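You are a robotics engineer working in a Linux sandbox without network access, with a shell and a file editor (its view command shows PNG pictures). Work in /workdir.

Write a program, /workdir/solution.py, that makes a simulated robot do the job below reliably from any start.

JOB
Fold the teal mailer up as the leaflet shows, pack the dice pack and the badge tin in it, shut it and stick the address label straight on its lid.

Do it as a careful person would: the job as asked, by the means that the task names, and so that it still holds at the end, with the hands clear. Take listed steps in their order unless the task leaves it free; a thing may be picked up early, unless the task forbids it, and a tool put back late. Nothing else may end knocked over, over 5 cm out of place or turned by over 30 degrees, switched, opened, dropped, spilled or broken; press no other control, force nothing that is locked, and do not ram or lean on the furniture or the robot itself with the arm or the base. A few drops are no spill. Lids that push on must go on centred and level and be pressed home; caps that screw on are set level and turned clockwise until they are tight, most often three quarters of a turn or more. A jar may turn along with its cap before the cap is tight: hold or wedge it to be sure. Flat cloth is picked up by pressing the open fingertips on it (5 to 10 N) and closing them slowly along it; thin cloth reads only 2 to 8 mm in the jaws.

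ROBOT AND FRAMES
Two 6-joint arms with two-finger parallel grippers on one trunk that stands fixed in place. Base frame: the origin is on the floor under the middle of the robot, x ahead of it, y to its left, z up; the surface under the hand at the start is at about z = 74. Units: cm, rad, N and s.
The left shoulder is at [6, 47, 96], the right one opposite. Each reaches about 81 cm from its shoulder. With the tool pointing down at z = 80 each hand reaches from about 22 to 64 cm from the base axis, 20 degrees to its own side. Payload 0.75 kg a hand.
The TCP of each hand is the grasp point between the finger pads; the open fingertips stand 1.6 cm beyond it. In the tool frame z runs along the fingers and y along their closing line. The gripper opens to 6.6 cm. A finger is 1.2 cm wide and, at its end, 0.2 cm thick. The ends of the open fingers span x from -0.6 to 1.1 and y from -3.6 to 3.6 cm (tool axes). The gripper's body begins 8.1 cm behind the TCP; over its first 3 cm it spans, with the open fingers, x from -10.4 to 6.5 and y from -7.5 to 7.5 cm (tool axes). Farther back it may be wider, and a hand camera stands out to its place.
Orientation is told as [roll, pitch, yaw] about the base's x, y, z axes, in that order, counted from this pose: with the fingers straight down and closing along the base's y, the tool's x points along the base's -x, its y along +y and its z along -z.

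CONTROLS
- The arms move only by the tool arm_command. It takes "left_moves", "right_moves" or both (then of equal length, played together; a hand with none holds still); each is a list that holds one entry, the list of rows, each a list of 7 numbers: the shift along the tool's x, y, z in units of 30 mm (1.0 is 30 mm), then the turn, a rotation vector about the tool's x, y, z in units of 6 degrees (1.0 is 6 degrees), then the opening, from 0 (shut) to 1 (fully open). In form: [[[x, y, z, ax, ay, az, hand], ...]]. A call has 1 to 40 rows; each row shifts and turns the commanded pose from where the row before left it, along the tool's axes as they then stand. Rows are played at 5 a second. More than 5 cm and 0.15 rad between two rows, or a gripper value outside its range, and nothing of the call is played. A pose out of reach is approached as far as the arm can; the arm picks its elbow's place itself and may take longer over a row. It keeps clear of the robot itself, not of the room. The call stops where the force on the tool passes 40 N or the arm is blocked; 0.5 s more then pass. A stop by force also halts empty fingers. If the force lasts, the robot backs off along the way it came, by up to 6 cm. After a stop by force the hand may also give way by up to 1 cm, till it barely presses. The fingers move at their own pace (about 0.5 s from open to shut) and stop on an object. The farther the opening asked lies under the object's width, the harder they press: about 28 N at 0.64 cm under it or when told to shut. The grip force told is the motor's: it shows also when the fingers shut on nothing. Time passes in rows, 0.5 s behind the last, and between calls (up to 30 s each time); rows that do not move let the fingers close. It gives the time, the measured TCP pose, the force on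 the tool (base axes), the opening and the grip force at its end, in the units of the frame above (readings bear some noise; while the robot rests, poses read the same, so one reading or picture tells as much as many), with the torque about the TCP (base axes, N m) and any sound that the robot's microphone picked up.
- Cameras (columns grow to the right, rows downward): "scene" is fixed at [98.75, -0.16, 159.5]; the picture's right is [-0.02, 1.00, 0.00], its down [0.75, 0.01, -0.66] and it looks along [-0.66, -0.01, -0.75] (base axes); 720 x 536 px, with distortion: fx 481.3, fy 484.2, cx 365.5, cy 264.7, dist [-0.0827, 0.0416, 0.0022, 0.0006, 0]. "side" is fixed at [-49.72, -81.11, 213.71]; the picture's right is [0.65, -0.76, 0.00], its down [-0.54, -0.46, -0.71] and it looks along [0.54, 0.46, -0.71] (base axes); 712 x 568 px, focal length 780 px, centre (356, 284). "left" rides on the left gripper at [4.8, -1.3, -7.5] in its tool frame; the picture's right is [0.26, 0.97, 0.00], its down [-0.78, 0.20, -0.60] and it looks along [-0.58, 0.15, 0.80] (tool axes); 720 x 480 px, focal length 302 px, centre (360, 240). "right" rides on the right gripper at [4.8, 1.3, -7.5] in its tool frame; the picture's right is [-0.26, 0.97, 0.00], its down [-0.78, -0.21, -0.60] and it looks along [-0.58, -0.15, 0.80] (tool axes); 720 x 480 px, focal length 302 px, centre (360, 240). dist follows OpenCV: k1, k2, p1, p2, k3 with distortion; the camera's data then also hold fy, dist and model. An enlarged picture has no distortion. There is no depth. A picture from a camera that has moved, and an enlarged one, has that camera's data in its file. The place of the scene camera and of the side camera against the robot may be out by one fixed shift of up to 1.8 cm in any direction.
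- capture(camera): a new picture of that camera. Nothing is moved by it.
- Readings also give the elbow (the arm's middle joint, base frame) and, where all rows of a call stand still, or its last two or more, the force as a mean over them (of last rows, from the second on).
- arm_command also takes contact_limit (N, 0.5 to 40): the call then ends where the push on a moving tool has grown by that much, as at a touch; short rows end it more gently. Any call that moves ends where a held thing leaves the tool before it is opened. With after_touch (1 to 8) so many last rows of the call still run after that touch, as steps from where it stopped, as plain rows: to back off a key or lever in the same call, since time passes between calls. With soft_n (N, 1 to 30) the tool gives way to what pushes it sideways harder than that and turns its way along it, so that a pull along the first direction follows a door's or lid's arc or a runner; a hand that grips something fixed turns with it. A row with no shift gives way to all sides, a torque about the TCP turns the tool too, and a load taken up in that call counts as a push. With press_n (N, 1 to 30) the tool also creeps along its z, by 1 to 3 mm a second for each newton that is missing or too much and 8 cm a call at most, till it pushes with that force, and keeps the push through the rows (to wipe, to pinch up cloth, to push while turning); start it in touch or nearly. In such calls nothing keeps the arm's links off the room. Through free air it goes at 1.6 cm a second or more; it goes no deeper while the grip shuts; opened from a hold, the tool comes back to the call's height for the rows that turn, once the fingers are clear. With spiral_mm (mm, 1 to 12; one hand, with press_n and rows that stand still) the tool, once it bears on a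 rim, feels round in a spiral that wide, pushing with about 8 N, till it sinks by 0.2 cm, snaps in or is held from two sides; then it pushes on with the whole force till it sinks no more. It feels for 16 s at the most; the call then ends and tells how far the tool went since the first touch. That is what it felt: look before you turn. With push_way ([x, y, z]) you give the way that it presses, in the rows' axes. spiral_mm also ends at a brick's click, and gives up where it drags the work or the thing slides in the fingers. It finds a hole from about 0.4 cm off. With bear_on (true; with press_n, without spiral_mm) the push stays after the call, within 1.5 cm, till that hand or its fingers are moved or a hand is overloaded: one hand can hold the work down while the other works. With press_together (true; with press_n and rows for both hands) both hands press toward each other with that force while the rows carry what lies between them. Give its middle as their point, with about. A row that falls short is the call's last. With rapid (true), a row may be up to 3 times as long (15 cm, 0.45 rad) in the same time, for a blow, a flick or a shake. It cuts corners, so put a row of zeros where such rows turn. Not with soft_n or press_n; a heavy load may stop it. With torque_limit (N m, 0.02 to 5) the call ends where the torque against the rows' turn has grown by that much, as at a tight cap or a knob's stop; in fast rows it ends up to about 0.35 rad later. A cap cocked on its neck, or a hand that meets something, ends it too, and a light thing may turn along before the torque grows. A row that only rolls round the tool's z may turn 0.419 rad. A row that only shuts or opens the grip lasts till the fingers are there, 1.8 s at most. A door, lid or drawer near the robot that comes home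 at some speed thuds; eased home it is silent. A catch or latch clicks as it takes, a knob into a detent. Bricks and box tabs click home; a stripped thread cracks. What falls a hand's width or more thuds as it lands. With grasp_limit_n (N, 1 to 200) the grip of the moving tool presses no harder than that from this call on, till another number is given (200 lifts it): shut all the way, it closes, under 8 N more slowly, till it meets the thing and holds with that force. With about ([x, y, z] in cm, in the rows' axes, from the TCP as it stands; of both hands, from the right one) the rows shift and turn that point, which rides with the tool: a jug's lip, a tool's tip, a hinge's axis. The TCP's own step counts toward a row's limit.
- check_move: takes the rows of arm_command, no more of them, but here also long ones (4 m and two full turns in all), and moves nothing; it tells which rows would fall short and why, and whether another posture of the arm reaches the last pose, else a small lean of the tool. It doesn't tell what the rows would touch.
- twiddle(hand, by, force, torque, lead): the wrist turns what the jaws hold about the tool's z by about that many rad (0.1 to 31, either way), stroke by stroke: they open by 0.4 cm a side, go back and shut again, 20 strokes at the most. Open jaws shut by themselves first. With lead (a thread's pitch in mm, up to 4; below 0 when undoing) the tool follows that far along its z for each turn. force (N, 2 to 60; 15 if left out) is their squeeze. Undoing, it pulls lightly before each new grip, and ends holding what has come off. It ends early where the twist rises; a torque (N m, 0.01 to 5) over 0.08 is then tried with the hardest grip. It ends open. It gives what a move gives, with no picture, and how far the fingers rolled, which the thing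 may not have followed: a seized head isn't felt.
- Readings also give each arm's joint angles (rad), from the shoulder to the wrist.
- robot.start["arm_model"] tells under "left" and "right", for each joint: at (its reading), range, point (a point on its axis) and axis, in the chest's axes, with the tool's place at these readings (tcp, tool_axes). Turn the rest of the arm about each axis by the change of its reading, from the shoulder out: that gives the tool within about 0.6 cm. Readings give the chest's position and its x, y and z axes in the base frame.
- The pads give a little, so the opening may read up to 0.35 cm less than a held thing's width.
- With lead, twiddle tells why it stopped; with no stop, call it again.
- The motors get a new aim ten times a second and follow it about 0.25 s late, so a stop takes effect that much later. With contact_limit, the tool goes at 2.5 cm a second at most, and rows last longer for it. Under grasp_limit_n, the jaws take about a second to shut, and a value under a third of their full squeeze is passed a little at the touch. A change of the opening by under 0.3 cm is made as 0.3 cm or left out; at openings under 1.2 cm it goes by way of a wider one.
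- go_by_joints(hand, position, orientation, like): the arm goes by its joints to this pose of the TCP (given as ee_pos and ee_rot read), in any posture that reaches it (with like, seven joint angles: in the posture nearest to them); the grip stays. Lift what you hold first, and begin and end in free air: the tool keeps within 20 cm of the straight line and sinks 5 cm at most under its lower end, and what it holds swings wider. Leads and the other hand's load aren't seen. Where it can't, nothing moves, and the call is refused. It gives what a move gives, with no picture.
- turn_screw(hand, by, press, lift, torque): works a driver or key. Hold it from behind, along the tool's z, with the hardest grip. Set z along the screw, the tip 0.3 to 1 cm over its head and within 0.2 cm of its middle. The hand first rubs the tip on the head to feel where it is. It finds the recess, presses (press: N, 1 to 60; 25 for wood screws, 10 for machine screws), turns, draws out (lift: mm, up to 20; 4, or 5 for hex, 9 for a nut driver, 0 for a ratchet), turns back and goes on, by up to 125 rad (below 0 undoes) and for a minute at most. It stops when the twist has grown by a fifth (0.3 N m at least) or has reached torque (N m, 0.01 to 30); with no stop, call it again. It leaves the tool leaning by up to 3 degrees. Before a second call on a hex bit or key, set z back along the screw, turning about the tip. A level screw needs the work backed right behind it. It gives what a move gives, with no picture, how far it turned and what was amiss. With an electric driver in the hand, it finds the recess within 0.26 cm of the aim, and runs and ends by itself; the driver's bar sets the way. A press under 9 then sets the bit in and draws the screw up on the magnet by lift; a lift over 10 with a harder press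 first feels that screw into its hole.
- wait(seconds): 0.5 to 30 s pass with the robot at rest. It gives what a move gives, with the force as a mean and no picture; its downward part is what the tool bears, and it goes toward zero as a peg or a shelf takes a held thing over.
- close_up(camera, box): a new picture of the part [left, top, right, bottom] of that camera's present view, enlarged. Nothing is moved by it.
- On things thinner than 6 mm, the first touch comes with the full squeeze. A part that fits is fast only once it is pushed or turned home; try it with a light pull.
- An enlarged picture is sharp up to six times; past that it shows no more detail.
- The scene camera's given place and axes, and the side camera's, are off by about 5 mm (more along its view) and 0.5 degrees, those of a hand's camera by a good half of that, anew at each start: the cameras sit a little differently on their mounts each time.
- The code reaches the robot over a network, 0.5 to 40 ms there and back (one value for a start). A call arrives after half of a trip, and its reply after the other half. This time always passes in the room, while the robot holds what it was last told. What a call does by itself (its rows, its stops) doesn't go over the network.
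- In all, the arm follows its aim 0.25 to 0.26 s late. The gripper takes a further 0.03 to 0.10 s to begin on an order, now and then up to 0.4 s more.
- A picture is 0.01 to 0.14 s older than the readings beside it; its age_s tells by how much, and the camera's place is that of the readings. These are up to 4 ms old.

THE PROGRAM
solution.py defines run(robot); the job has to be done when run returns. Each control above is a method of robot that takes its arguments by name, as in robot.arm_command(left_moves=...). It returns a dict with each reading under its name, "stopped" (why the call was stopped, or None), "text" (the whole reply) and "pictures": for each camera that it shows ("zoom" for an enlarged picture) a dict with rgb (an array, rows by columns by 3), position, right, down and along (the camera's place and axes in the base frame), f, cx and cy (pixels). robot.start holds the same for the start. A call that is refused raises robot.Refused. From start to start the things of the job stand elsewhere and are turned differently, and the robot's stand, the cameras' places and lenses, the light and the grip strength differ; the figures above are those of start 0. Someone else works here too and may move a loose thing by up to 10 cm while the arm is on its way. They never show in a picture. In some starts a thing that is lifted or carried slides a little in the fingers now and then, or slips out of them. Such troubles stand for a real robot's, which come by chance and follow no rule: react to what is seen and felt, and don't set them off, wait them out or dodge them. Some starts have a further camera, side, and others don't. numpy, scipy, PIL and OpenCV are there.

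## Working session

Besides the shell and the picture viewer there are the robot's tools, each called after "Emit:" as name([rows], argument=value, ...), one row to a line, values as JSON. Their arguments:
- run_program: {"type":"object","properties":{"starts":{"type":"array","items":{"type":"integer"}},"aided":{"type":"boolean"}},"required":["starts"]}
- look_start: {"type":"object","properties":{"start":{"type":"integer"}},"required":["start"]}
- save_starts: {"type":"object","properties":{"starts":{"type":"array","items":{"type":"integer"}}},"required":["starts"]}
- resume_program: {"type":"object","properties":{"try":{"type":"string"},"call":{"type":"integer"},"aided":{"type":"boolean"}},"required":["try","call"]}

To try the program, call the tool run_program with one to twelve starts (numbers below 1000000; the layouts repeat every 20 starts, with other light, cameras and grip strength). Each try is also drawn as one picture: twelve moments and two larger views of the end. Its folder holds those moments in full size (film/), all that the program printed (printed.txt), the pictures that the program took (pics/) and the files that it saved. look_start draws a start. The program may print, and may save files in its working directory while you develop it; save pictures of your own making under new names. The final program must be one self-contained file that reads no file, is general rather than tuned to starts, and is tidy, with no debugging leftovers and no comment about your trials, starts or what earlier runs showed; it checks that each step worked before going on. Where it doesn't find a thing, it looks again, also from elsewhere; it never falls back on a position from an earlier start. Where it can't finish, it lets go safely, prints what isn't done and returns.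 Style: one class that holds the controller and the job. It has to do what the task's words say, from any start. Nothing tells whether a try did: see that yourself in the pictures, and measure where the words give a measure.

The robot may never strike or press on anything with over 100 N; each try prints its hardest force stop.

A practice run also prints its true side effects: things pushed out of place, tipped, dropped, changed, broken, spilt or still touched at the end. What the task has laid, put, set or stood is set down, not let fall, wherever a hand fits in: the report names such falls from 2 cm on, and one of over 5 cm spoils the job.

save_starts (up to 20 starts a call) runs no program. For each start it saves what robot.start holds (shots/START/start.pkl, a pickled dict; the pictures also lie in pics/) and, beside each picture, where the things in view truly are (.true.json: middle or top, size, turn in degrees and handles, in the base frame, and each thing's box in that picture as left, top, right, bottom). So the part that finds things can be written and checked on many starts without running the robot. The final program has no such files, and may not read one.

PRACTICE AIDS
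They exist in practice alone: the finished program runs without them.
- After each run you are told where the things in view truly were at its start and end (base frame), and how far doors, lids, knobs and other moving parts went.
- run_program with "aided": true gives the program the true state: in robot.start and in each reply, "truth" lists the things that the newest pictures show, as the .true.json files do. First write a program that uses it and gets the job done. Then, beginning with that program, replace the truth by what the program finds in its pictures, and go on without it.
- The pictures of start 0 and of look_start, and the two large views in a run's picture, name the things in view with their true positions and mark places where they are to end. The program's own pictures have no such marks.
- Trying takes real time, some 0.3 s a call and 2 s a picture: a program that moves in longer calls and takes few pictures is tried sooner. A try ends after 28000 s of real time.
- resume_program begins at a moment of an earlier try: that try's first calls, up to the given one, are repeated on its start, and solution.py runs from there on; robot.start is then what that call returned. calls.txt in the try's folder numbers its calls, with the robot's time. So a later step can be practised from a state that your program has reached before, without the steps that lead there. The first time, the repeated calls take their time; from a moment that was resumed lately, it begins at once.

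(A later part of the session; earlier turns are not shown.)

View /workdir/v/a.png

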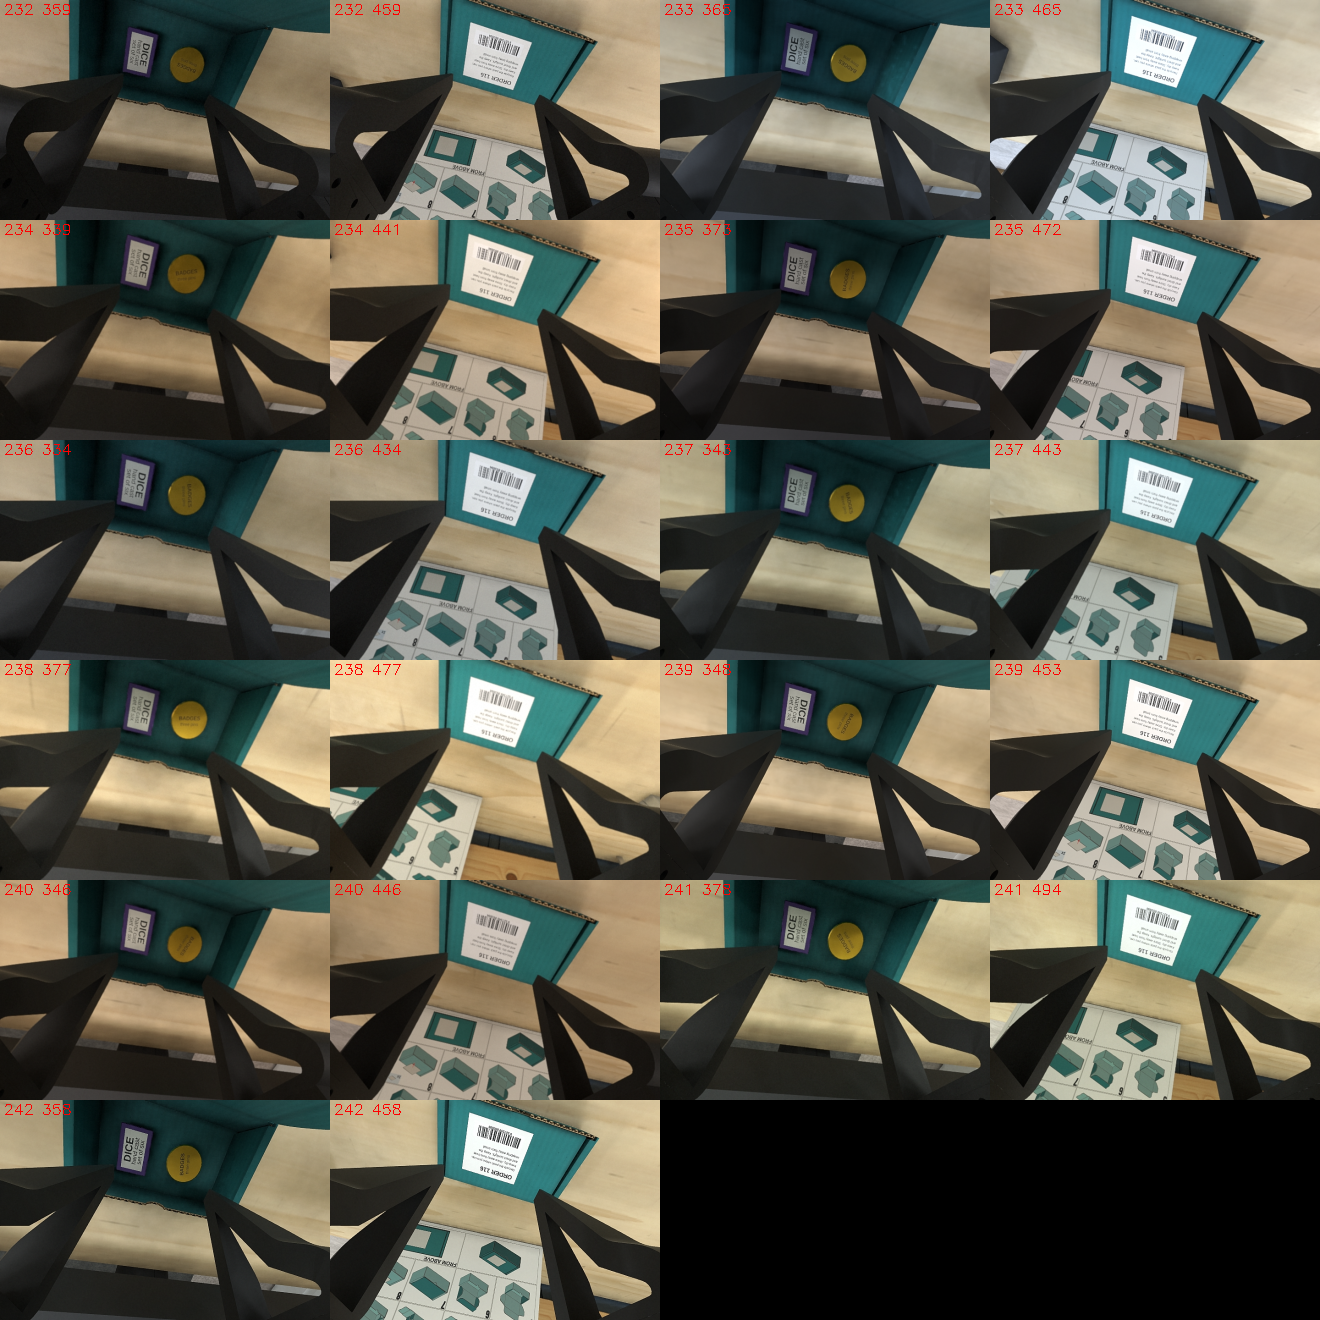

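Emit:
run_program(starts=[244,245,246,247,248,249,250,251,252,253,254,255])

```text
start 244: the program ran to its end; ended at 1125 s after 414 calls; force stops 0; side effects: none; picture: runs/159_start244/film.png
truly, at the start (base frame, cm): teal mailer middle [28.6, -1.1, 74.1], turned -97.0 degrees; dice pack middle [24.8, 27.8, 74.9], turned 49.0 degrees; teal mailer inside top [29.0, -1.1, 74.3], turned -97.0 degrees; badge tin middle [40.3, 39.6, 74.8], turned -103.0 degrees; address label middle [55.6, -47.4, 81.5], turned -110.0 degrees; teal mailer right back ear middle [35.4, -13.4, 74.1], turned to 0.0 degrees (shut 90.0, open 0.0); teal mailer right outer wall middle [27.1, -13.3, 74.1], turned to -0.0 degrees (shut 90.0, open 0.0); teal mailer right wall top middle [26.8, -16.6, 74.1], turned to 0.0 degrees (shut 90.0, open 0.0); teal mailer right inner wall middle [26.4, -19.8, 74.1], turned to 0.0 degrees (shut 90.0, open 0.0); teal mailer right lid wing middle [43.9, -13.3, 74.1], turned to 0.0 degrees (shut 90.0, open 0.0); teal mailer back wall middle [36.9, -2.1, 74.1], turned to -0.0 degrees (shut 90.0, open 0.0); teal mailer right front ear middle [19.1, -11.4, 74.1], turned to -0.0 degrees (shut 90.0, open 0.0); teal mailer left inner wall middle [30.8, 17.6, 74.1], turned to 0.0 degrees (shut 90.0, open 0.0); teal mailer left wall top middle [30.4, 14.4, 74.1], turned to 0.0 degrees (shut 90.0, open 0.0); teal mailer lid middle [45.0, -3.1, 74.1], turned to -0.0 degrees (shut 90.0, open 0.0); teal mailer left outer wall middle [30.1, 11.1, 74.1], turned to -0.0 degrees (shut 90.0, open 0.0)
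truly, at the end (base frame, cm): teal mailer middle [38.0, 1.8, 74.1], turned -93.0 degrees; dice pack middle [37.5, 5.2, 75.2], turned 177.0 degrees; teal mailer inside top [38.4, 1.7, 74.3], turned -93.0 degrees; badge tin middle [37.9, -1.5, 75.1], turned 174.0 degrees; address label middle [38.2, -0.2, 80.0], turned -93.0 degrees; teal mailer left wall top middle [38.5, 10.8, 80.0], turned to 92.2 degrees (shut 90.0, open 0.0); teal mailer left front ear middle [35.4, 10.9, 77.0], turned to 89.5 degrees (shut 90.0, open 0.0); teal mailer left outer wall middle [38.5, 11.1, 77.1], turned to 89.5 degrees (shut 90.0, open 0.0); teal mailer left inner wall middle [38.5, 10.4, 77.1], turned to 87.1 degrees (shut 90.0, open 0.0); teal mailer left lid wing middle [38.5, 9.6, 77.7], turned to 99.9 degrees (shut 90.0, open 0.0); teal mailer right wall top middle [37.5, -7.2, 80.0], turned to 93.7 degrees (shut 90.0, open 0.0); teal mailer left back ear middle [41.5, 10.6, 76.9], turned to 89.5 degrees (shut 90.0, open 0.0); teal mailer right outer wall middle [37.4, -7.6, 77.1], turned to 89.5 degrees (shut 90.0, open 0.0); teal mailer right inner wall middle [37.5, -6.9, 77.1], turned to 85.6 degrees (shut 90.0, open 0.0); teal mailer right lid wing middle [37.6, -6.0, 77.7], turned to 100.0 degrees (shut 90.0, open 0.0); teal mailer lid middle [38.0, 1.8, 79.8], turned to 91.5 degrees (shut 90.0, open 0.0)
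truly, parts that move: teal mailer right back ear turns from 90 (shut) to 0 (open) degrees: 0 at the start, -75.8 to 143.3 on the way, 89.5 at the end; teal mailer right outer wall turns from 90 (shut) to 0 (open) degrees: -0 at the start, -2.8 to 90.4 on the way, 89.5 at the end; teal mailer right wall top turns from 90 (shut) to 0 (open) degrees: 0 at the start, -0.6 to 99.1 on the way, 93.7 at the end; teal mailer right inner wall turns from 90 (shut) to 0 (open) degrees: 0 at the start, 0 to 109.3 on the way, 85.6 at the end; teal mailer right lid wing turns from 90 (shut) to 0 (open) degrees: 0 at the start, 0 to 172 on the way, 100 at the end; teal mailer back wall turns from 90 (shut) to 0 (open) degrees: -0 at the start, -0.1 to 161.9 on the way, 91 at the end; teal mailer right front ear turns from 90 (shut) to 0 (open) degrees: -0 at the start, -59.6 to 158.5 on the way, 89.5 at the end; teal mailer left inner wall turns from 90 (shut) to 0 (open) degrees: 0 at the start, -0.1 to 110.7 on the way, 87.1 at the end
The mailer is folded, packed, shut and labelled.

start 245: the program ran to its end; ended at 1162 s after 412 calls; force stops 0; side effects: none; picture: runs/159_start245/film.png
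truly, at the start (base frame, cm): teal mailer middle [29.9, 8.6, 74.1], turned -57.0 degrees; dice pack middle [63.8, 30.3, 74.9], turned 175.0 degrees; teal mailer inside top [30.2, 8.8, 74.3], turned -57.0 degrees; badge tin middle [62.4, 37.4, 74.8], turned 10.0 degrees; address label middle [57.3, -33.1, 81.5], turned -76.0 degrees; teal mailer right wall top middle [38.3, -4.5, 74.1], turned to 0.0 degrees (shut 90.0, open 0.0); teal mailer right outer wall middle [36.5, -1.7, 74.1], turned to -0.0 degrees (shut 90.0, open 0.0); teal mailer left lid wing middle [38.3, 26.3, 74.1], turned to 0.0 degrees (shut 90.0, open 0.0); teal mailer left back ear middle [30.7, 22.6, 74.1], turned to 0.0 degrees (shut 90.0, open 0.0); teal mailer right inner wall middle [40.0, -7.2, 74.1], turned to 0.0 degrees (shut 90.0, open 0.0); teal mailer right front ear middle [29.1, -5.4, 74.1], turned to -0.0 degrees (shut 90.0, open 0.0); teal mailer back wall middle [36.9, 13.1, 74.1], turned to -0.0 degrees (shut 90.0, open 0.0); teal mailer lid middle [43.8, 17.5, 74.1], turned to -0.0 degrees (shut 90.0, open 0.0); teal mailer right back ear middle [42.9, 3.5, 74.1], turned to 0.0 degrees (shut 90.0, open 0.0); teal mailer left outer wall middle [23.3, 19.0, 74.1], turned to -0.0 degrees (shut 90.0, open 0.0); teal mailer tuck flap middle [50.4, 21.7, 74.1], turned to -0.0 degrees (shut 90.0, open 0.0)
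truly, at the end (base frame, cm): teal mailer middle [38.5, 1.9, 74.1], turned -92.0 degrees; dice pack middle [37.9, 5.4, 75.2], turned 179.0 degrees; teal mailer inside top [38.9, 1.9, 74.3], turned -92.0 degrees; badge tin middle [37.8, -0.9, 75.1], turned 49.0 degrees; address label middle [38.5, 0.2, 80.0], turned -92.0 degrees; teal mailer left wall top middle [38.9, 11.0, 80.0], turned to 92.8 degrees (shut 90.0, open 0.0); teal mailer left front ear middle [35.9, 11.1, 77.0], turned to 89.5 degrees (shut 90.0, open 0.0); teal mailer left outer wall middle [38.9, 11.3, 77.1], turned to 89.5 degrees (shut 90.0, open 0.0); teal mailer left inner wall middle [38.9, 10.6, 77.1], turned to 86.5 degrees (shut 90.0, open 0.0); teal mailer left lid wing middle [39.0, 9.8, 77.7], turned to 100.0 degrees (shut 90.0, open 0.0); teal mailer right wall top middle [38.2, -7.1, 80.0], turned to 93.0 degrees (shut 90.0, open 0.0); teal mailer left back ear middle [41.9, 10.8, 76.9], turned to 89.5 degrees (shut 90.0, open 0.0); teal mailer right front ear middle [35.1, -6.9, 77.0], turned to 89.5 degrees (shut 90.0, open 0.0); teal mailer right outer wall middle [38.2, -7.4, 77.1], turned to 89.5 degrees (shut 90.0, open 0.0); teal mailer right inner wall middle [38.2, -6.7, 77.1], turned to 86.3 degrees (shut 90.0, open 0.0); teal mailer right lid wing middle [38.3, -5.9, 77.7], turned to 100.1 degrees (shut 90.0, open 0.0)
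truly, parts that move: teal mailer right wall top turns from 90 (shut) to 0 (open) degrees: 0 at the start, -0.6 to 99.1 on the way, 93 at the end; teal mailer right outer wall turns from 90 (shut) to 0 (open) degrees: -0 at the start, -4.7 to 90.4 on the way, 89.5 at the end; teal mailer left lid wing turns from 90 (shut) to 0 (open) degrees: 0 at the start, -6.3 to 172 on the way, 100 at the end; teal mailer left back ear turns from 90 (shut) to 0 (open) degrees: 0 at the start, -74.5 to 151.6 on the way, 89.5 at the end; teal mailer right inner wall turns from 90 (shut) to 0 (open) degrees: 0 at the start, 0 to 109.2 on the way, 86.3 at the end; teal mailer right front ear turns from 90 (shut) to 0 (open) degrees: -0 at the start, -63.7 to 158.7 on the way, 89.5 at the end; teal mailer back wall turns from 90 (shut) to 0 (open) degrees: -0 at the start, -0.1 to 161.5 on the way, 91 at the end; teal mailer lid turns from 90 (shut) to 0 (open) degrees: -0 at the start, -1.9 to 91.5 on the way, 91.5 at the end
The mailer is folded, packed, shut and labelled.

start 246: the program ran to its end; ended at 1114 s after 397 calls; force stops 0; side effects: none; picture: runs/159_start246/film.png
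truly, at the start (base frame, cm): teal mailer middle [32.2, -1.2, 74.1], turned -113.0 degrees; dice pack middle [42.4, 33.5, 74.9], turned 9.0 degrees; teal mailer inside top [32.5, -1.3, 74.3], turned -113.0 degrees; badge tin middle [57.3, 32.7, 74.8], turned -35.0 degrees; address label middle [37.5, -49.5, 81.5], turned -79.0 degrees; teal mailer right back ear middle [35.2, -14.9, 74.1], turned to 0.0 degrees (shut 90.0, open 0.0); teal mailer right lid wing middle [43.3, -17.3, 74.1], turned to 0.0 degrees (shut 90.0, open 0.0); teal mailer back wall middle [39.8, -4.5, 74.1], turned to -0.0 degrees (shut 90.0, open 0.0); teal mailer lid middle [47.3, -7.7, 74.1], turned to -0.0 degrees (shut 90.0, open 0.0); teal mailer left inner wall middle [39.6, 16.1, 74.1], turned to 0.0 degrees (shut 90.0, open 0.0); teal mailer right outer wall middle [27.3, -12.5, 74.1], turned to -0.0 degrees (shut 90.0, open 0.0); teal mailer left wall top middle [38.4, 13.1, 74.1], turned to 0.0 degrees (shut 90.0, open 0.0); teal mailer right wall top middle [26.0, -15.5, 74.1], turned to 0.0 degrees (shut 90.0, open 0.0); teal mailer left front ear middle [29.1, 12.5, 74.1], turned to -0.0 degrees (shut 90.0, open 0.0); teal mailer left outer wall middle [37.0, 10.1, 74.1], turned to -0.0 degrees (shut 90.0, open 0.0); teal mailer tuck flap middle [54.5, -10.9, 74.1], turned to -0.0 degrees (shut 90.0, open 0.0)
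truly, at the end (base frame, cm): teal mailer middle [39.2, 2.4, 74.1], turned -91.0 degrees; dice pack middle [38.5, 5.9, 75.2], turned 180.0 degrees; teal mailer inside top [39.6, 2.4, 74.3], turned -91.0 degrees; badge tin middle [38.4, -0.9, 75.1], turned 6.0 degrees; address label middle [38.9, 0.7, 80.0], turned -92.0 degrees; teal mailer left wall top middle [39.3, 11.4, 80.0], turned to 92.5 degrees (shut 90.0, open 0.0); teal mailer left front ear middle [36.3, 11.5, 77.0], turned to 89.5 degrees (shut 90.0, open 0.0); teal mailer left outer wall middle [39.4, 11.8, 77.1], turned to 89.5 degrees (shut 90.0, open 0.0); teal mailer left inner wall middle [39.3, 11.1, 77.1], turned to 86.8 degrees (shut 90.0, open 0.0); teal mailer left lid wing middle [39.4, 10.2, 77.7], turned to 100.0 degrees (shut 90.0, open 0.0); teal mailer right wall top middle [39.1, -6.6, 80.0], turned to 93.4 degrees (shut 90.0, open 0.0); teal mailer left back ear middle [42.3, 11.4, 76.9], turned to 89.5 degrees (shut 90.0, open 0.0); teal mailer right front ear middle [36.0, -6.6, 77.0], turned to 89.5 degrees (shut 90.0, open 0.0); teal mailer right outer wall middle [39.1, -6.9, 77.1], turned to 89.5 degrees (shut 90.0, open 0.0); teal mailer right inner wall middle [39.1, -6.2, 77.1], turned to 85.9 degrees (shut 90.0, open 0.0); teal mailer right lid wing middle [39.2, -5.4, 77.7], turned to 100.3 degrees (shut 90.0, open 0.0)
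truly, parts that move: teal mailer right back ear turns from 90 (shut) to 0 (open) degrees: 0 at the start, -76.3 to 144.7 on the way, 89.5 at the end; teal mailer right lid wing turns from 90 (shut) to 0 (open) degrees: 0 at the start, 0 to 172 on the way, 100.3 at the end; teal mailer back wall turns from 90 (shut) to 0 (open) degrees: -0 at the start, -0.1 to 162.1 on the way, 91.1 at the end; teal mailer lid turns from 90 (shut) to 0 (open) degrees: -0 at the start, -0.9 to 91.5 on the way, 91.5 at the end; teal mailer left inner wall turns from 90 (shut) to 0 (open) degrees: 0 at the start, -1.7 to 109.7 on the way, 86.8 at the end; teal mailer right outer wall turns from 90 (shut) to 0 (open) degrees: -0 at the start, -2.9 to 90.5 on the way, 89.5 at the end; teal mailer left wall top turns from 90 (shut) to 0 (open) degrees: 0 at the start, -0.9 to 97.7 on the way, 92.5 at the end; teal mailer right wall top turns from 90 (shut) to 0 (open) degrees: 0 at the start, -0.8 to 98.9 on the way, 93.4 at the end
The mailer is folded, packed, shut and labelled.

start 247: the program ran to its end; ended at 1139 s after 413 calls; force stops 0; side effects: none; picture: runs/159_start247/film.png
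truly, at the start (base frame, cm): teal mailer middle [31.4, 11.4, 74.1], turned -105.0 degrees; dice pack middle [63.4, 46.9, 74.9], turned 8.0 degrees; teal mailer inside top [31.8, 11.3, 74.3], turned -105.0 degrees; badge tin middle [38.7, 37.7, 74.8], turned -76.0 degrees; address label middle [55.1, -38.6, 81.5], turned -109.0 degrees; teal mailer right outer wall middle [28.1, -0.4, 74.1], turned to -0.0 degrees (shut 90.0, open 0.0); teal mailer right wall top middle [27.2, -3.6, 74.1], turned to 0.0 degrees (shut 90.0, open 0.0); teal mailer right inner wall middle [26.4, -6.7, 74.1], turned to 0.0 degrees (shut 90.0, open 0.0); teal mailer right back ear middle [36.3, -1.7, 74.1], turned to 0.0 degrees (shut 90.0, open 0.0); teal mailer right front ear middle [20.4, 2.7, 74.1], turned to -0.0 degrees (shut 90.0, open 0.0); teal mailer back wall middle [39.4, 9.2, 74.1], turned to -0.0 degrees (shut 90.0, open 0.0); teal mailer front wall middle [23.3, 13.7, 74.1], turned to 0.0 degrees (shut 90.0, open 0.0); teal mailer right lid wing middle [44.6, -3.0, 74.1], turned to 0.0 degrees (shut 90.0, open 0.0); teal mailer lid middle [47.3, 7.0, 74.1], turned to -0.0 degrees (shut 90.0, open 0.0); teal mailer left inner wall middle [36.4, 29.6, 74.1], turned to 0.0 degrees (shut 90.0, open 0.0); teal mailer left wall top middle [35.5, 26.5, 74.1], turned to 0.0 degrees (shut 90.0, open 0.0)
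truly, at the end (base frame, cm): teal mailer middle [37.4, 2.8, 74.1], turned -90.0 degrees; dice pack middle [36.8, 6.1, 75.2], turned 1.0 degrees; teal mailer inside top [37.8, 2.8, 74.3], turned -90.0 degrees; badge tin middle [37.4, -0.5, 75.1], turned -155.0 degrees; address label middle [37.0, 1.2, 80.0], turned -90.0 degrees; teal mailer left wall top middle [37.4, 11.8, 80.0], turned to 93.0 degrees (shut 90.0, open 0.0); teal mailer left front ear middle [34.3, 11.8, 77.0], turned to 89.5 degrees (shut 90.0, open 0.0); teal mailer left outer wall middle [37.4, 12.2, 77.1], turned to 89.5 degrees (shut 90.0, open 0.0); teal mailer left lid wing middle [37.5, 10.7, 77.7], turned to 99.8 degrees (shut 90.0, open 0.0); teal mailer left inner wall middle [37.4, 11.5, 77.1], turned to 86.3 degrees (shut 90.0, open 0.0); teal mailer left back ear middle [40.3, 11.8, 76.9], turned to 89.5 degrees (shut 90.0, open 0.0); teal mailer right wall top middle [37.3, -6.2, 80.0], turned to 93.3 degrees (shut 90.0, open 0.0); teal mailer right front ear middle [34.3, -6.2, 77.0], turned to 89.5 degrees (shut 90.0, open 0.0); teal mailer right outer wall middle [37.3, -6.5, 77.1], turned to 89.5 degrees (shut 90.0, open 0.0); teal mailer lid middle [37.4, 2.8, 79.8], turned to 91.5 degrees (shut 90.0, open 0.0); teal mailer right inner wall middle [37.3, -5.8, 77.1], turned to 86.0 degrees (shut 90.0, open 0.0)
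truly, parts that move: teal mailer right outer wall turns from 90 (shut) to 0 (open) degrees: -0 at the start, -4.2 to 90.4 on the way, 89.5 at the end; teal mailer right wall top turns from 90 (shut) to 0 (open) degrees: 0 at the start, -0.7 to 99.2 on the way, 93.3 at the end; teal mailer right inner wall turns from 90 (shut) to 0 (open) degrees: 0 at the start, 0 to 110.3 on the way, 86 at the end; teal mailer right back ear turns from 90 (shut) to 0 (open) degrees: 0 at the start, -76.9 to 157.1 on the way, 89.5 at the end; teal mailer right front ear turns from 90 (shut) to 0 (open) degrees: -0 at the start, -37.5 to 157.7 on the way, 89.5 at the end; teal mailer back wall turns from 90 (shut) to 0 (open) degrees: -0 at the start, -0.1 to 162.2 on the way, 91 at the end; teal mailer front wall turns from 90 (shut) to 0 (open) degrees: 0 at the start, 0 to 150.9 on the way, 89.4 at the end; teal mailer right lid wing turns from 90 (shut) to 0 (open) degrees: 0 at the start, 0 to 172 on the way, 100 at the end
The mailer is folded, packed, shut and labelled.

start 248: the program ran to its end; ended at 1156 s after 418 calls; force stops 0; side effects: none; picture: runs/159_start248/film.png
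truly, at the start (base frame, cm): teal mailer middle [32.4, -6.8, 74.1], turned -72.0 degrees; dice pack middle [41.3, 38.0, 74.9], turned 121.0 degrees; teal mailer inside top [32.8, -6.7, 74.3], turned -72.0 degrees; badge tin middle [61.4, 34.7, 74.8], turned 97.0 degrees; address label middle [53.5, -45.6, 81.5], turned -117.0 degrees; teal mailer left inner wall middle [26.6, 11.1, 74.1], turned to 0.0 degrees (shut 90.0, open 0.0); teal mailer left back ear middle [36.7, 6.6, 74.1], turned to 0.0 degrees (shut 90.0, open 0.0); teal mailer left lid wing middle [45.0, 8.2, 74.1], turned to 0.0 degrees (shut 90.0, open 0.0); teal mailer left wall top middle [27.6, 8.1, 74.1], turned to 0.0 degrees (shut 90.0, open 0.0); teal mailer front wall middle [24.5, -9.3, 74.1], turned to 0.0 degrees (shut 90.0, open 0.0); teal mailer left outer wall middle [28.6, 4.9, 74.1], turned to -0.0 degrees (shut 90.0, open 0.0); teal mailer right front ear middle [28.1, -20.1, 74.1], turned to -0.0 degrees (shut 90.0, open 0.0); teal mailer right outer wall middle [36.2, -18.5, 74.1], turned to -0.0 degrees (shut 90.0, open 0.0); teal mailer left front ear middle [21.1, 1.5, 74.1], turned to -0.0 degrees (shut 90.0, open 0.0); teal mailer back wall middle [40.4, -4.2, 74.1], turned to -0.0 degrees (shut 90.0, open 0.0); teal mailer right wall top middle [37.2, -21.6, 74.1], turned to 0.0 degrees (shut 90.0, open 0.0)
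truly, at the end (base frame, cm): teal mailer middle [38.7, 2.4, 74.1], turned -92.0 degrees; dice pack middle [38.3, 5.8, 75.2], turned -1.0 degrees; teal mailer inside top [39.1, 2.3, 74.3], turned -92.0 degrees; badge tin middle [38.2, -0.8, 75.1], turned 75.0 degrees; address label middle [38.3, 0.7, 80.0], turned -92.0 degrees; teal mailer left wall top middle [39.0, 11.4, 80.0], turned to 91.7 degrees (shut 90.0, open 0.0); teal mailer left front ear middle [35.9, 11.5, 77.0], turned to 89.5 degrees (shut 90.0, open 0.0); teal mailer left outer wall middle [39.0, 11.7, 77.1], turned to 89.5 degrees (shut 90.0, open 0.0); teal mailer left lid wing middle [39.0, 10.2, 77.7], turned to 99.1 degrees (shut 90.0, open 0.0); teal mailer left inner wall middle [39.0, 11.0, 77.1], turned to 87.6 degrees (shut 90.0, open 0.0); teal mailer right wall top middle [38.4, -6.7, 80.0], turned to 93.2 degrees (shut 90.0, open 0.0); teal mailer left back ear middle [42.0, 11.3, 76.9], turned to 89.5 degrees (shut 90.0, open 0.0); teal mailer right front ear middle [35.3, -6.5, 77.0], turned to 89.5 degrees (shut 90.0, open 0.0); teal mailer right outer wall middle [38.3, -7.0, 77.1], turned to 89.5 degrees (shut 90.0, open 0.0); teal mailer right inner wall middle [38.4, -6.3, 77.1], turned to 86.1 degrees (shut 90.0, open 0.0); teal mailer right lid wing middle [38.5, -5.5, 77.7], turned to 100.1 degrees (shut 90.0, open 0.0)
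truly, parts that move: teal mailer left inner wall turns from 90 (shut) to 0 (open) degrees: 0 at the start, -0.1 to 110.3 on the way, 87.6 at the end; teal mailer left back ear turns from 90 (shut) to 0 (open) degrees: 0 at the start, -71.8 to 148.5 on the way, 89.5 at the end; teal mailer left lid wing turns from 90 (shut) to 0 (open) degrees: 0 at the start, -5.4 to 171 on the way, 99.1 at the end; teal mailer left wall top turns from 90 (shut) to 0 (open) degrees: 0 at the start, -0.5 to 94 on the way, 91.7 at the end; teal mailer front wall turns from 90 (shut) to 0 (open) degrees: 0 at the start, 0 to 154.5 on the way, 89.3 at the end; teal mailer left outer wall turns from 90 (shut) to 0 (open) degrees: -0 at the start, -0.1 to 90.5 on the way, 89.5 at the end; teal mailer right front ear turns from 90 (shut) to 0 (open) degrees: -0 at the start, -50.6 to 163.8 on the way, 89.5 at the end; teal mailer right outer wall turns from 90 (shut) to 0 (open) degrees: -0 at the start, -2.6 to 90.4 on the way, 89.5 at the end
The mailer is folded, packed, shut and labelled.

start 249: the program ran to its end; ended at 1127 s after 401 calls; force stops 0; side effects: none; picture: runs/159_start249/film.png
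truly, at the start (base frame, cm): teal mailer middle [26.7, 5.5, 74.1], turned -69.0 degrees; dice pack middle [58.9, 33.6, 74.9], turned 150.0 degrees; teal mailer inside top [27.1, 5.6, 74.3], turned -69.0 degrees; badge tin middle [47.9, 32.9, 74.8], turned -176.0 degrees; address label middle [58.4, -42.9, 81.5], turned -69.0 degrees; teal mailer right outer wall middle [31.2, -6.0, 74.1], turned to -0.0 degrees (shut 90.0, open 0.0); teal mailer right wall top middle [32.3, -9.1, 74.1], turned to 0.0 degrees (shut 90.0, open 0.0); teal mailer right back ear middle [38.5, -2.1, 74.1], turned to 0.0 degrees (shut 90.0, open 0.0); teal mailer right inner wall middle [33.5, -12.1, 74.1], turned to 0.0 degrees (shut 90.0, open 0.0); teal mailer right front ear middle [23.2, -8.1, 74.1], turned to -0.0 degrees (shut 90.0, open 0.0); teal mailer right lid wing middle [45.9, 1.8, 74.1], turned to 0.0 degrees (shut 90.0, open 0.0); teal mailer back wall middle [34.5, 8.5, 74.1], turned to -0.0 degrees (shut 90.0, open 0.0); teal mailer front wall middle [18.9, 2.4, 74.1], turned to 0.0 degrees (shut 90.0, open 0.0); teal mailer lid middle [42.1, 11.5, 74.1], turned to -0.0 degrees (shut 90.0, open 0.0); teal mailer left back ear middle [30.2, 19.0, 74.1], turned to 0.0 degrees (shut 90.0, open 0.0); teal mailer left lid wing middle [38.4, 21.1, 74.1], turned to 0.0 degrees (shut 90.0, open 0.0)
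truly, at the end (base frame, cm): teal mailer middle [37.9, 1.8, 74.1], turned -93.0 degrees; dice pack middle [37.5, 5.1, 75.2], turned 177.0 degrees; badge tin middle [37.5, -1.3, 75.1], turned 143.0 degrees; address label middle [37.4, 0.2, 80.0], turned -93.0 degrees; teal mailer left wall top middle [38.4, 10.8, 80.0], turned to 92.7 degrees (shut 90.0, open 0.0); teal mailer left front ear middle [35.3, 10.9, 77.0], turned to 89.5 degrees (shut 90.0, open 0.0); teal mailer left outer wall middle [38.4, 11.1, 77.1], turned to 89.5 degrees (shut 90.0, open 0.0); teal mailer right wall top middle [37.4, -7.2, 80.0], turned to 93.1 degrees (shut 90.0, open 0.0); teal mailer left inner wall middle [38.4, 10.4, 77.1], turned to 86.6 degrees (shut 90.0, open 0.0); teal mailer left lid wing middle [38.4, 9.6, 77.7], turned to 100.1 degrees (shut 90.0, open 0.0); teal mailer left back ear middle [41.3, 10.6, 76.9], turned to 89.5 degrees (shut 90.0, open 0.0); teal mailer right outer wall middle [37.4, -7.6, 77.1], turned to 89.5 degrees (shut 90.0, open 0.0); teal mailer right front ear middle [34.3, -7.1, 77.0], turned to 89.5 degrees (shut 90.0, open 0.0); teal mailer right inner wall middle [37.4, -6.9, 77.1], turned to 86.2 degrees (shut 90.0, open 0.0); teal mailer right lid wing middle [37.5, -6.1, 77.7], turned to 100.0 degrees (shut 90.0, open 0.0); teal mailer lid middle [37.9, 1.8, 79.8], turned to 91.5 degrees (shut 90.0, open 0.0)
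truly, parts that move: teal mailer right outer wall turns from 90 (shut) to 0 (open) degrees: -0 at the start, -3.9 to 90.4 on the way, 89.5 at the end; teal mailer right wall top turns from 90 (shut) to 0 (open) degrees: 0 at the start, -0.7 to 99.1 on the way, 93.1 at the end; teal mailer right back ear turns from 90 (shut) to 0 (open) degrees: 0 at the start, -77.5 to 154.2 on the way, 89.5 at the end; teal mailer right inner wall turns from 90 (shut) to 0 (open) degrees: 0 at the start, 0 to 108.6 on the way, 86.2 at the end; teal mailer right front ear turns from 90 (shut) to 0 (open) degrees: -0 at the start, -62 to 161.9 on the way, 89.5 at the end; teal mailer right lid wing turns from 90 (shut) to 0 (open) degrees: 0 at the start, 0 to 172 on the way, 100 at the end; teal mailer back wall turns from 90 (shut) to 0 (open) degrees: -0 at the start, -0.1 to 162.4 on the way, 91 at the end; teal mailer front wall turns from 90 (shut) to 0 (open) degrees: 0 at the start, 0 to 157.9 on the way, 89.4 at the end
The mailer is folded, packed, shut and labelled.

start 250: the program ran to its end; ended at 1146 s after 397 calls; force stops 0; side effects: none; picture: runs/159_start250/film.png
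truly, at the start (base frame, cm): teal mailer middle [29.0, -1.2, 74.1], turned -55.0 degrees; dice pack middle [65.0, 36.9, 74.9], turned -30.0 degrees; teal mailer inside top [29.4, -0.9, 74.3], turned -55.0 degrees; badge tin middle [55.3, 40.8, 74.8], turned 92.0 degrees; address label middle [34.9, -33.3, 81.5], turned -105.0 degrees; teal mailer left lid wing middle [36.7, 16.8, 74.1], turned to 0.0 degrees (shut 90.0, open 0.0); teal mailer left back ear middle [29.3, 12.8, 74.1], turned to 0.0 degrees (shut 90.0, open 0.0); teal mailer front wall middle [22.2, -5.9, 74.1], turned to 0.0 degrees (shut 90.0, open 0.0); teal mailer tuck flap middle [49.0, 12.8, 74.1], turned to -0.0 degrees (shut 90.0, open 0.0); teal mailer lid middle [42.6, 8.3, 74.1], turned to -0.0 degrees (shut 90.0, open 0.0); teal mailer right front ear middle [28.8, -15.2, 74.1], turned to -0.0 degrees (shut 90.0, open 0.0); teal mailer right outer wall middle [36.1, -11.3, 74.1], turned to -0.0 degrees (shut 90.0, open 0.0); teal mailer right wall top middle [38.0, -14.0, 74.1], turned to 0.0 degrees (shut 90.0, open 0.0); teal mailer back wall middle [35.9, 3.6, 74.1], turned to -0.0 degrees (shut 90.0, open 0.0); teal mailer right back ear middle [42.3, -5.8, 74.1], turned to 0.0 degrees (shut 90.0, open 0.0); teal mailer right inner wall middle [39.8, -16.6, 74.1], turned to 0.0 degrees (shut 90.0, open 0.0)
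truly, at the end (base frame, cm): teal mailer middle [38.0, 2.5, 74.1], turned -93.0 degrees; dice pack middle [37.8, 6.2, 75.2], turned -4.0 degrees; teal mailer inside top [38.4, 2.4, 74.3], turned -93.0 degrees; address label middle [37.8, 0.9, 80.0], turned -94.0 degrees; label feeder middle [39.5, -34.6, 77.7], turned -105.0 degrees; teal mailer left wall top middle [38.5, 11.5, 80.0], turned to 92.9 degrees (shut 90.0, open 0.0); teal mailer left front ear middle [35.5, 11.6, 77.0], turned to 89.5 degrees (shut 90.0, open 0.0); teal mailer left outer wall middle [38.5, 11.8, 77.1], turned to 89.5 degrees (shut 90.0, open 0.0); teal mailer left lid wing middle [38.5, 10.3, 77.7], turned to 99.9 degrees (shut 90.0, open 0.0); teal mailer left inner wall middle [38.5, 11.1, 77.1], turned to 86.4 degrees (shut 90.0, open 0.0); teal mailer right wall top middle [37.5, -6.5, 80.0], turned to 93.4 degrees (shut 90.0, open 0.0); teal mailer left back ear middle [41.5, 11.3, 76.9], turned to 89.5 degrees (shut 90.0, open 0.0); teal mailer right outer wall middle [37.5, -6.9, 77.1], turned to 89.5 degrees (shut 90.0, open 0.0); teal mailer right front ear middle [34.4, -6.4, 77.0], turned to 89.5 degrees (shut 90.0, open 0.0); teal mailer right inner wall middle [37.5, -6.2, 77.1], turned to 85.9 degrees (shut 90.0, open 0.0); teal mailer right lid wing middle [37.6, -5.4, 77.7], turned to 100.0 degrees (shut 90.0, open 0.0)
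truly, parts that move: teal mailer left lid wing turns from 90 (shut) to 0 (open) degrees: 0 at the start, -5.1 to 172 on the way, 99.9 at the end; teal mailer left back ear turns from 90 (shut) to 0 (open) degrees: 0 at the start, -77.6 to 141.2 on the way, 89.5 at the end; teal mailer front wall turns from 90 (shut) to 0 (open) degrees: 0 at the start, 0 to 159.8 on the way, 89.4 at the end; teal mailer tuck flap turns from 90 (shut) to 0 (open) degrees: -0 at the start, -1.3 to 116 on the way, 88.1 at the end; teal mailer lid turns from 90 (shut) to 0 (open) degrees: -0 at the start, -1.9 to 91.5 on the way, 91.5 at the end; teal mailer right front ear turns from 90 (shut) to 0 (open) degrees: -0 at the start, -68.5 to 166.3 on the way, 89.5 at the end; teal mailer right outer wall turns from 90 (shut) to 0 (open) degrees: -0 at the start, -3.8 to 90.4 on the way, 89.5 at the end; teal mailer right wall top turns from 90 (shut) to 0 (open) degrees: 0 at the start, -0.8 to 98.9 on the way, 93.4 at the end
The mailer is folded, packed, shut and labelled.

start 251: the program ran to its end; ended at 1239 s after 466 calls; force stops 0; side effects: none; picture: runs/159_start251/film.png
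truly, at the start (base frame, cm): teal mailer middle [33.8, -10.4, 74.1], turned -67.0 degrees; dice pack middle [42.5, 27.6, 74.9], turned -16.0 degrees; teal mailer inside top [34.1, -10.3, 74.3], turned -67.0 degrees; badge tin middle [57.0, 22.4, 74.8], turned 125.0 degrees; address label middle [33.0, -58.3, 81.5], turned -80.0 degrees; teal mailer left back ear middle [36.8, 3.3, 74.1], turned to 0.0 degrees (shut 90.0, open 0.0); teal mailer left inner wall middle [26.4, 6.9, 74.1], turned to 0.0 degrees (shut 90.0, open 0.0); teal mailer left wall top middle [27.6, 3.9, 74.1], turned to 0.0 degrees (shut 90.0, open 0.0); teal mailer left outer wall middle [28.9, 0.9, 74.1], turned to -0.0 degrees (shut 90.0, open 0.0); teal mailer left lid wing middle [44.9, 5.6, 74.1], turned to 0.0 degrees (shut 90.0, open 0.0); teal mailer right inner wall middle [41.2, -27.7, 74.1], turned to 0.0 degrees (shut 90.0, open 0.0); teal mailer right wall top middle [39.9, -24.7, 74.1], turned to 0.0 degrees (shut 90.0, open 0.0); teal mailer right outer wall middle [38.6, -21.7, 74.1], turned to -0.0 degrees (shut 90.0, open 0.0); teal mailer right front ear middle [30.7, -24.1, 74.1], turned to -0.0 degrees (shut 90.0, open 0.0); teal mailer right back ear middle [45.8, -17.6, 74.1], turned to 0.0 degrees (shut 90.0, open 0.0); teal mailer left front ear middle [21.7, -3.2, 74.1], turned to -0.0 degrees (shut 90.0, open 0.0)
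truly, at the end (base frame, cm): teal mailer middle [38.1, 1.6, 74.1], turned -94.0 degrees; teal mailer inside top [38.5, 1.6, 74.3], turned -94.0 degrees; address label middle [38.0, 0.0, 80.0], turned -95.0 degrees; teal mailer left wall top middle [38.8, 10.6, 80.0], turned to 93.1 degrees (shut 90.0, open 0.0); teal mailer left front ear middle [35.8, 10.9, 77.0], turned to 89.5 degrees (shut 90.0, open 0.0); teal mailer right wall top middle [37.5, -7.4, 80.0], turned to 93.4 degrees (shut 90.0, open 0.0); teal mailer left outer wall middle [38.9, 11.0, 77.1], turned to 89.5 degrees (shut 90.0, open 0.0); teal mailer left inner wall middle [38.8, 10.3, 77.1], turned to 86.2 degrees (shut 90.0, open 0.0); teal mailer left lid wing middle [38.8, 9.4, 77.7], turned to 100.0 degrees (shut 90.0, open 0.0); lead plug middle [41.4, 38.6, 74.7], turned -90.0 degrees; teal mailer left back ear middle [41.8, 10.4, 76.9], turned to 89.5 degrees (shut 90.0, open 0.0); teal mailer right outer wall middle [37.4, -7.7, 77.1], turned to 89.5 degrees (shut 90.0, open 0.0); teal mailer right front ear middle [34.4, -7.1, 77.0], turned to 89.5 degrees (shut 90.0, open 0.0); motor lead middle [29.1, 42.2, 74.3]; teal mailer right inner wall middle [37.5, -7.0, 77.1], turned to 85.9 degrees (shut 90.0, open 0.0); teal mailer right lid wing middle [37.6, -6.2, 77.7], turned to 99.9 degrees (shut 90.0, open 0.0)
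truly, parts that move: teal mailer left back ear turns from 90 (shut) to 0 (open) degrees: 0 at the start, -75.3 to 150.3 on the way, 89.5 at the end; teal mailer left inner wall turns from 90 (shut) to 0 (open) degrees: 0 at the start, -0.1 to 110.2 on the way, 86.2 at the end; teal mailer left wall top turns from 90 (shut) to 0 (open) degrees: 0 at the start, -0.4 to 94.7 on the way, 93.1 at the end; teal mailer left outer wall turns from 90 (shut) to 0 (open) degrees: -0 at the start, -0 to 90.4 on the way, 89.5 at the end; teal mailer left lid wing turns from 90 (shut) to 0 (open) degrees: 0 at the start, -4.9 to 172 on the way, 100 at the end; teal mailer right inner wall turns from 90 (shut) to 0 (open) degrees: 0 at the start, 0 to 110.5 on the way, 85.9 at the end; teal mailer right wall top turns from 90 (shut) to 0 (open) degrees: 0 at the start, -0.8 to 98.9 on the way, 93.4 at the end; teal mailer right outer wall turns from 90 (shut) to 0 (open) degrees: -0 at the start, -3.2 to 90.5 on the way, 89.5 at the end
The mailer is folded, packed, shut and labelled.

start 252: the program ran to its end; ended at 1131 s after 409 calls; force stops 0; side effects: none; picture: runs/159_start252/film.png
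truly, at the start (base frame, cm): teal mailer middle [25.9, -0.2, 74.1], turned -101.0 degrees; dice pack middle [37.2, 44.0, 74.9], turned 9.0 degrees; teal mailer inside top [26.3, -0.3, 74.3], turned -101.0 degrees; badge tin middle [55.6, 44.2, 74.8], turned 43.0 degrees; address label middle [53.5, -39.4, 81.5], turned -98.0 degrees; teal mailer back wall middle [34.1, -1.8, 74.1], turned to -0.0 degrees (shut 90.0, open 0.0); teal mailer lid middle [42.1, -3.5, 74.1], turned to -0.0 degrees (shut 90.0, open 0.0); teal mailer right back ear middle [31.7, -13.0, 74.1], turned to 0.0 degrees (shut 90.0, open 0.0); teal mailer right lid wing middle [40.1, -13.6, 74.1], turned to 0.0 degrees (shut 90.0, open 0.0); teal mailer left inner wall middle [29.6, 18.3, 74.1], turned to 0.0 degrees (shut 90.0, open 0.0); teal mailer left back ear middle [36.2, 9.3, 74.1], turned to 0.0 degrees (shut 90.0, open 0.0); teal mailer right outer wall middle [23.5, -12.2, 74.1], turned to -0.0 degrees (shut 90.0, open 0.0); teal mailer left lid wing middle [44.2, 6.7, 74.1], turned to 0.0 degrees (shut 90.0, open 0.0); teal mailer left wall top middle [29.0, 15.1, 74.1], turned to 0.0 degrees (shut 90.0, open 0.0); teal mailer tuck flap middle [49.8, -5.0, 74.1], turned to -0.0 degrees (shut 90.0, open 0.0); teal mailer right wall top middle [22.8, -15.5, 74.1], turned to 0.0 degrees (shut 90.0, open 0.0)
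truly, at the end (base frame, cm): teal mailer middle [39.0, 2.0, 74.1], turned -94.0 degrees; dice pack middle [38.8, 5.7, 75.2], turned 177.0 degrees; badge tin middle [39.0, -1.1, 75.1], turned 80.0 degrees; address label middle [38.8, 0.3, 80.0], turned -94.0 degrees; teal mailer left wall top middle [39.7, 11.0, 80.0], turned to 91.7 degrees (shut 90.0, open 0.0); teal mailer left front ear middle [36.6, 11.3, 77.0], turned to 89.5 degrees (shut 90.0, open 0.0); teal mailer left outer wall middle [39.7, 11.4, 77.1], turned to 89.5 degrees (shut 90.0, open 0.0); teal mailer right wall top middle [38.4, -7.0, 80.0], turned to 93.5 degrees (shut 90.0, open 0.0); teal mailer left inner wall middle [39.6, 10.7, 77.1], turned to 87.6 degrees (shut 90.0, open 0.0); teal mailer left lid wing middle [39.7, 9.9, 77.7], turned to 99.9 degrees (shut 90.0, open 0.0); teal mailer right outer wall middle [38.4, -7.3, 77.1], turned to 89.5 degrees (shut 90.0, open 0.0); teal mailer right inner wall middle [38.4, -6.6, 77.1], turned to 85.8 degrees (shut 90.0, open 0.0); teal mailer right lid wing middle [38.6, -5.8, 77.7], turned to 99.7 degrees (shut 90.0, open 0.0); teal mailer right back ear middle [41.4, -7.2, 76.9], turned to 89.5 degrees (shut 90.0, open 0.0); teal mailer lid middle [39.1, 2.0, 79.8], turned to 91.5 degrees (shut 90.0, open 0.0); teal mailer front wall middle [33.6, 2.4, 77.1], turned to 89.4 degrees (shut 90.0, open 0.0)
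truly, parts that move: teal mailer back wall turns from 90 (shut) to 0 (open) degrees: -0 at the start, -0.1 to 162 on the way, 91.1 at the end; teal mailer lid turns from 90 (shut) to 0 (open) degrees: -0 at the start, -7.2 to 91.5 on the way, 91.5 at the end; teal mailer right back ear turns from 90 (shut) to 0 (open) degrees: 0 at the start, -76.3 to 153.4 on the way, 89.5 at the end; teal mailer right lid wing turns from 90 (shut) to 0 (open) degrees: 0 at the start, 0 to 172 on the way, 99.7 at the end; teal mailer left inner wall turns from 90 (shut) to 0 (open) degrees: 0 at the start, -0.1 to 111.3 on the way, 87.6 at the end; teal mailer left back ear turns from 90 (shut) to 0 (open) degrees: 0 at the start, -76.3 to 142.3 on the way, 89.5 at the end; teal mailer right outer wall turns from 90 (shut) to 0 (open) degrees: -0 at the start, -3.1 to 90.5 on the way, 89.5 at the end; teal mailer left lid wing turns from 90 (shut) to 0 (open) degrees: 0 at the start, -4.8 to 172 on the way, 99.9 at the end
The mailer is folded, packed, shut and labelled.

start 253: the program ran to its end; ended at 1131 s after 412 calls; force stops 0; side effects: none; picture: runs/159_start253/film.png
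truly, at the start (base frame, cm): teal mailer middle [29.9, 2.8, 74.1], turned -116.0 degrees; dice pack middle [37.8, 39.6, 74.9], turned 93.0 degrees; teal mailer inside top [30.2, 2.7, 74.3], turned -116.0 degrees; badge tin middle [64.3, 34.7, 74.8], turned 91.0 degrees; address label middle [43.0, -32.9, 81.5], turned -124.0 degrees; teal mailer right outer wall middle [24.5, -8.2, 74.1], turned to -0.0 degrees (shut 90.0, open 0.0); teal mailer left inner wall middle [38.1, 19.7, 74.1], turned to 0.0 degrees (shut 90.0, open 0.0); teal mailer right back ear middle [32.3, -11.0, 74.1], turned to 0.0 degrees (shut 90.0, open 0.0); teal mailer right wall top middle [23.1, -11.2, 74.1], turned to 0.0 degrees (shut 90.0, open 0.0); teal mailer back wall middle [37.4, -0.8, 74.1], turned to -0.0 degrees (shut 90.0, open 0.0); teal mailer right front ear middle [17.5, -3.8, 74.1], turned to -0.0 degrees (shut 90.0, open 0.0); teal mailer left wall top middle [36.7, 16.8, 74.1], turned to 0.0 degrees (shut 90.0, open 0.0); teal mailer right inner wall middle [21.6, -14.1, 74.1], turned to 0.0 degrees (shut 90.0, open 0.0); teal mailer front wall middle [22.4, 6.5, 74.1], turned to 0.0 degrees (shut 90.0, open 0.0); teal mailer right lid wing middle [40.3, -13.8, 74.1], turned to 0.0 degrees (shut 90.0, open 0.0); teal mailer left outer wall middle [35.3, 13.9, 74.1], turned to -0.0 degrees (shut 90.0, open 0.0)
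truly, at the end (base frame, cm): teal mailer middle [38.8, 2.1, 74.1], turned -94.0 degrees; dice pack middle [37.9, 5.7, 75.2], turned -3.0 degrees; teal mailer inside top [39.2, 2.1, 74.3], turned -94.0 degrees; badge tin middle [38.0, -0.9, 75.1], turned 68.0 degrees; address label middle [38.4, 0.5, 80.0], turned -93.0 degrees; teal mailer left wall top middle [39.4, 11.1, 80.0], turned to 92.4 degrees (shut 90.0, open 0.0); teal mailer left front ear middle [36.4, 11.3, 77.0], turned to 89.5 degrees (shut 90.0, open 0.0); teal mailer left outer wall middle [39.4, 11.4, 77.1], turned to 89.5 degrees (shut 90.0, open 0.0); teal mailer left lid wing middle [39.4, 9.9, 77.7], turned to 99.7 degrees (shut 90.0, open 0.0); teal mailer left inner wall middle [39.4, 10.7, 77.1], turned to 86.9 degrees (shut 90.0, open 0.0); label feeder middle [47.0, -35.6, 77.7], turned -124.0 degrees; teal mailer right wall top middle [38.2, -6.9, 80.0], turned to 93.6 degrees (shut 90.0, open 0.0); teal mailer left back ear middle [42.4, 10.9, 76.9], turned to 89.5 degrees (shut 90.0, open 0.0); teal mailer right front ear middle [35.2, -6.7, 77.0], turned to 89.5 degrees (shut 90.0, open 0.0); teal mailer right outer wall middle [38.2, -7.2, 77.1], turned to 89.5 degrees (shut 90.0, open 0.0); teal mailer right inner wall middle [38.3, -6.5, 77.1], turned to 85.7 degrees (shut 90.0, open 0.0)
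truly, parts that move: teal mailer right outer wall turns from 90 (shut) to 0 (open) degrees: -0 at the start, -3.2 to 90.5 on the way, 89.5 at the end; teal mailer left inner wall turns from 90 (shut) to 0 (open) degrees: 0 at the start, 0 to 110 on the way, 86.9 at the end; teal mailer right back ear turns from 90 (shut) to 0 (open) degrees: 0 at the start, -75.1 to 151.7 on the way, 89.5 at the end; teal mailer right wall top turns from 90 (shut) to 0 (open) degrees: 0 at the start, -0.7 to 99.2 on the way, 93.6 at the end; teal mailer back wall turns from 90 (shut) to 0 (open) degrees: -0 at the start, -0.1 to 161.8 on the way, 91 at the end; teal mailer right front ear turns from 90 (shut) to 0 (open) degrees: -0 at the start, -64.1 to 160.1 on the way, 89.5 at the end; teal mailer left wall top turns from 90 (shut) to 0 (open) degrees: 0 at the start, -0.4 to 94.9 on the way, 92.4 at the end; teal mailer right inner wall turns from 90 (shut) to 0 (open) degrees: 0 at the start, 0 to 109.2 on the way, 85.7 at the end
The mailer is folded, packed, shut and labelled.

start 254: the program ran to its end; ended at 1103 s after 401 calls; force stops 0; side effects: none; picture: runs/159_start254/film.png
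truly, at the start (base frame, cm): teal mailer middle [32.6, 1.7, 74.1], turned -103.0 degrees; dice pack middle [39.8, 39.2, 74.9], turned -36.0 degrees; teal mailer inside top [33.0, 1.7, 74.3], turned -103.0 degrees; badge tin middle [49.3, 39.2, 74.8], turned -11.0 degrees; address label middle [34.6, -36.4, 81.5], turned -88.0 degrees; teal mailer right back ear middle [38.1, -11.1, 74.1], turned to 0.0 degrees (shut 90.0, open 0.0); teal mailer right outer wall middle [29.9, -10.3, 74.1], turned to -0.0 degrees (shut 90.0, open 0.0); teal mailer right wall top middle [29.2, -13.5, 74.1], turned to 0.0 degrees (shut 90.0, open 0.0); teal mailer back wall middle [40.7, -0.1, 74.1], turned to -0.0 degrees (shut 90.0, open 0.0); teal mailer right inner wall middle [28.5, -16.6, 74.1], turned to 0.0 degrees (shut 90.0, open 0.0); teal mailer right lid wing middle [46.5, -12.0, 74.1], turned to 0.0 degrees (shut 90.0, open 0.0); teal mailer right front ear middle [22.1, -7.6, 74.1], turned to -0.0 degrees (shut 90.0, open 0.0); teal mailer lid middle [48.7, -1.8, 74.1], turned to -0.0 degrees (shut 90.0, open 0.0); teal mailer front wall middle [24.4, 3.5, 74.1], turned to 0.0 degrees (shut 90.0, open 0.0); teal mailer left back ear middle [43.0, 11.1, 74.1], turned to 0.0 degrees (shut 90.0, open 0.0); teal mailer left inner wall middle [36.6, 20.1, 74.1], turned to 0.0 degrees (shut 90.0, open 0.0)
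truly, at the end (base frame, cm): teal mailer middle [38.9, 2.9, 74.1], turned -91.0 degrees; dice pack middle [37.9, 6.4, 75.2], turned 179.0 degrees; teal mailer inside top [39.3, 2.9, 74.3], turned -91.0 degrees; address label middle [38.7, 0.8, 80.0], turned -92.0 degrees; teal mailer left wall top middle [39.1, 11.9, 80.0], turned to 92.5 degrees (shut 90.0, open 0.0); label feeder middle [39.4, -36.3, 77.7], turned -88.0 degrees; teal mailer left front ear middle [36.0, 11.9, 77.0], turned to 89.5 degrees (shut 90.0, open 0.0); teal mailer left outer wall middle [39.1, 12.2, 77.1], turned to 89.5 degrees (shut 90.0, open 0.0); teal mailer left lid wing middle [39.1, 10.7, 77.7], turned to 99.6 degrees (shut 90.0, open 0.0); teal mailer left inner wall middle [39.1, 11.5, 77.1], turned to 86.8 degrees (shut 90.0, open 0.0); teal mailer left back ear middle [42.0, 11.8, 76.9], turned to 89.5 degrees (shut 90.0, open 0.0); teal mailer right wall top middle [38.8, -6.2, 80.0], turned to 93.5 degrees (shut 90.0, open 0.0); teal mailer right front ear middle [35.8, -6.1, 77.0], turned to 89.5 degrees (shut 90.0, open 0.0); teal mailer right outer wall middle [38.8, -6.5, 77.1], turned to 89.5 degrees (shut 90.0, open 0.0); teal mailer lid middle [39.0, 2.9, 79.8], turned to 91.5 degrees (shut 90.0, open 0.0); teal mailer right inner wall middle [38.8, -5.8, 77.1], turned to 85.8 degrees (shut 90.0, open 0.0)
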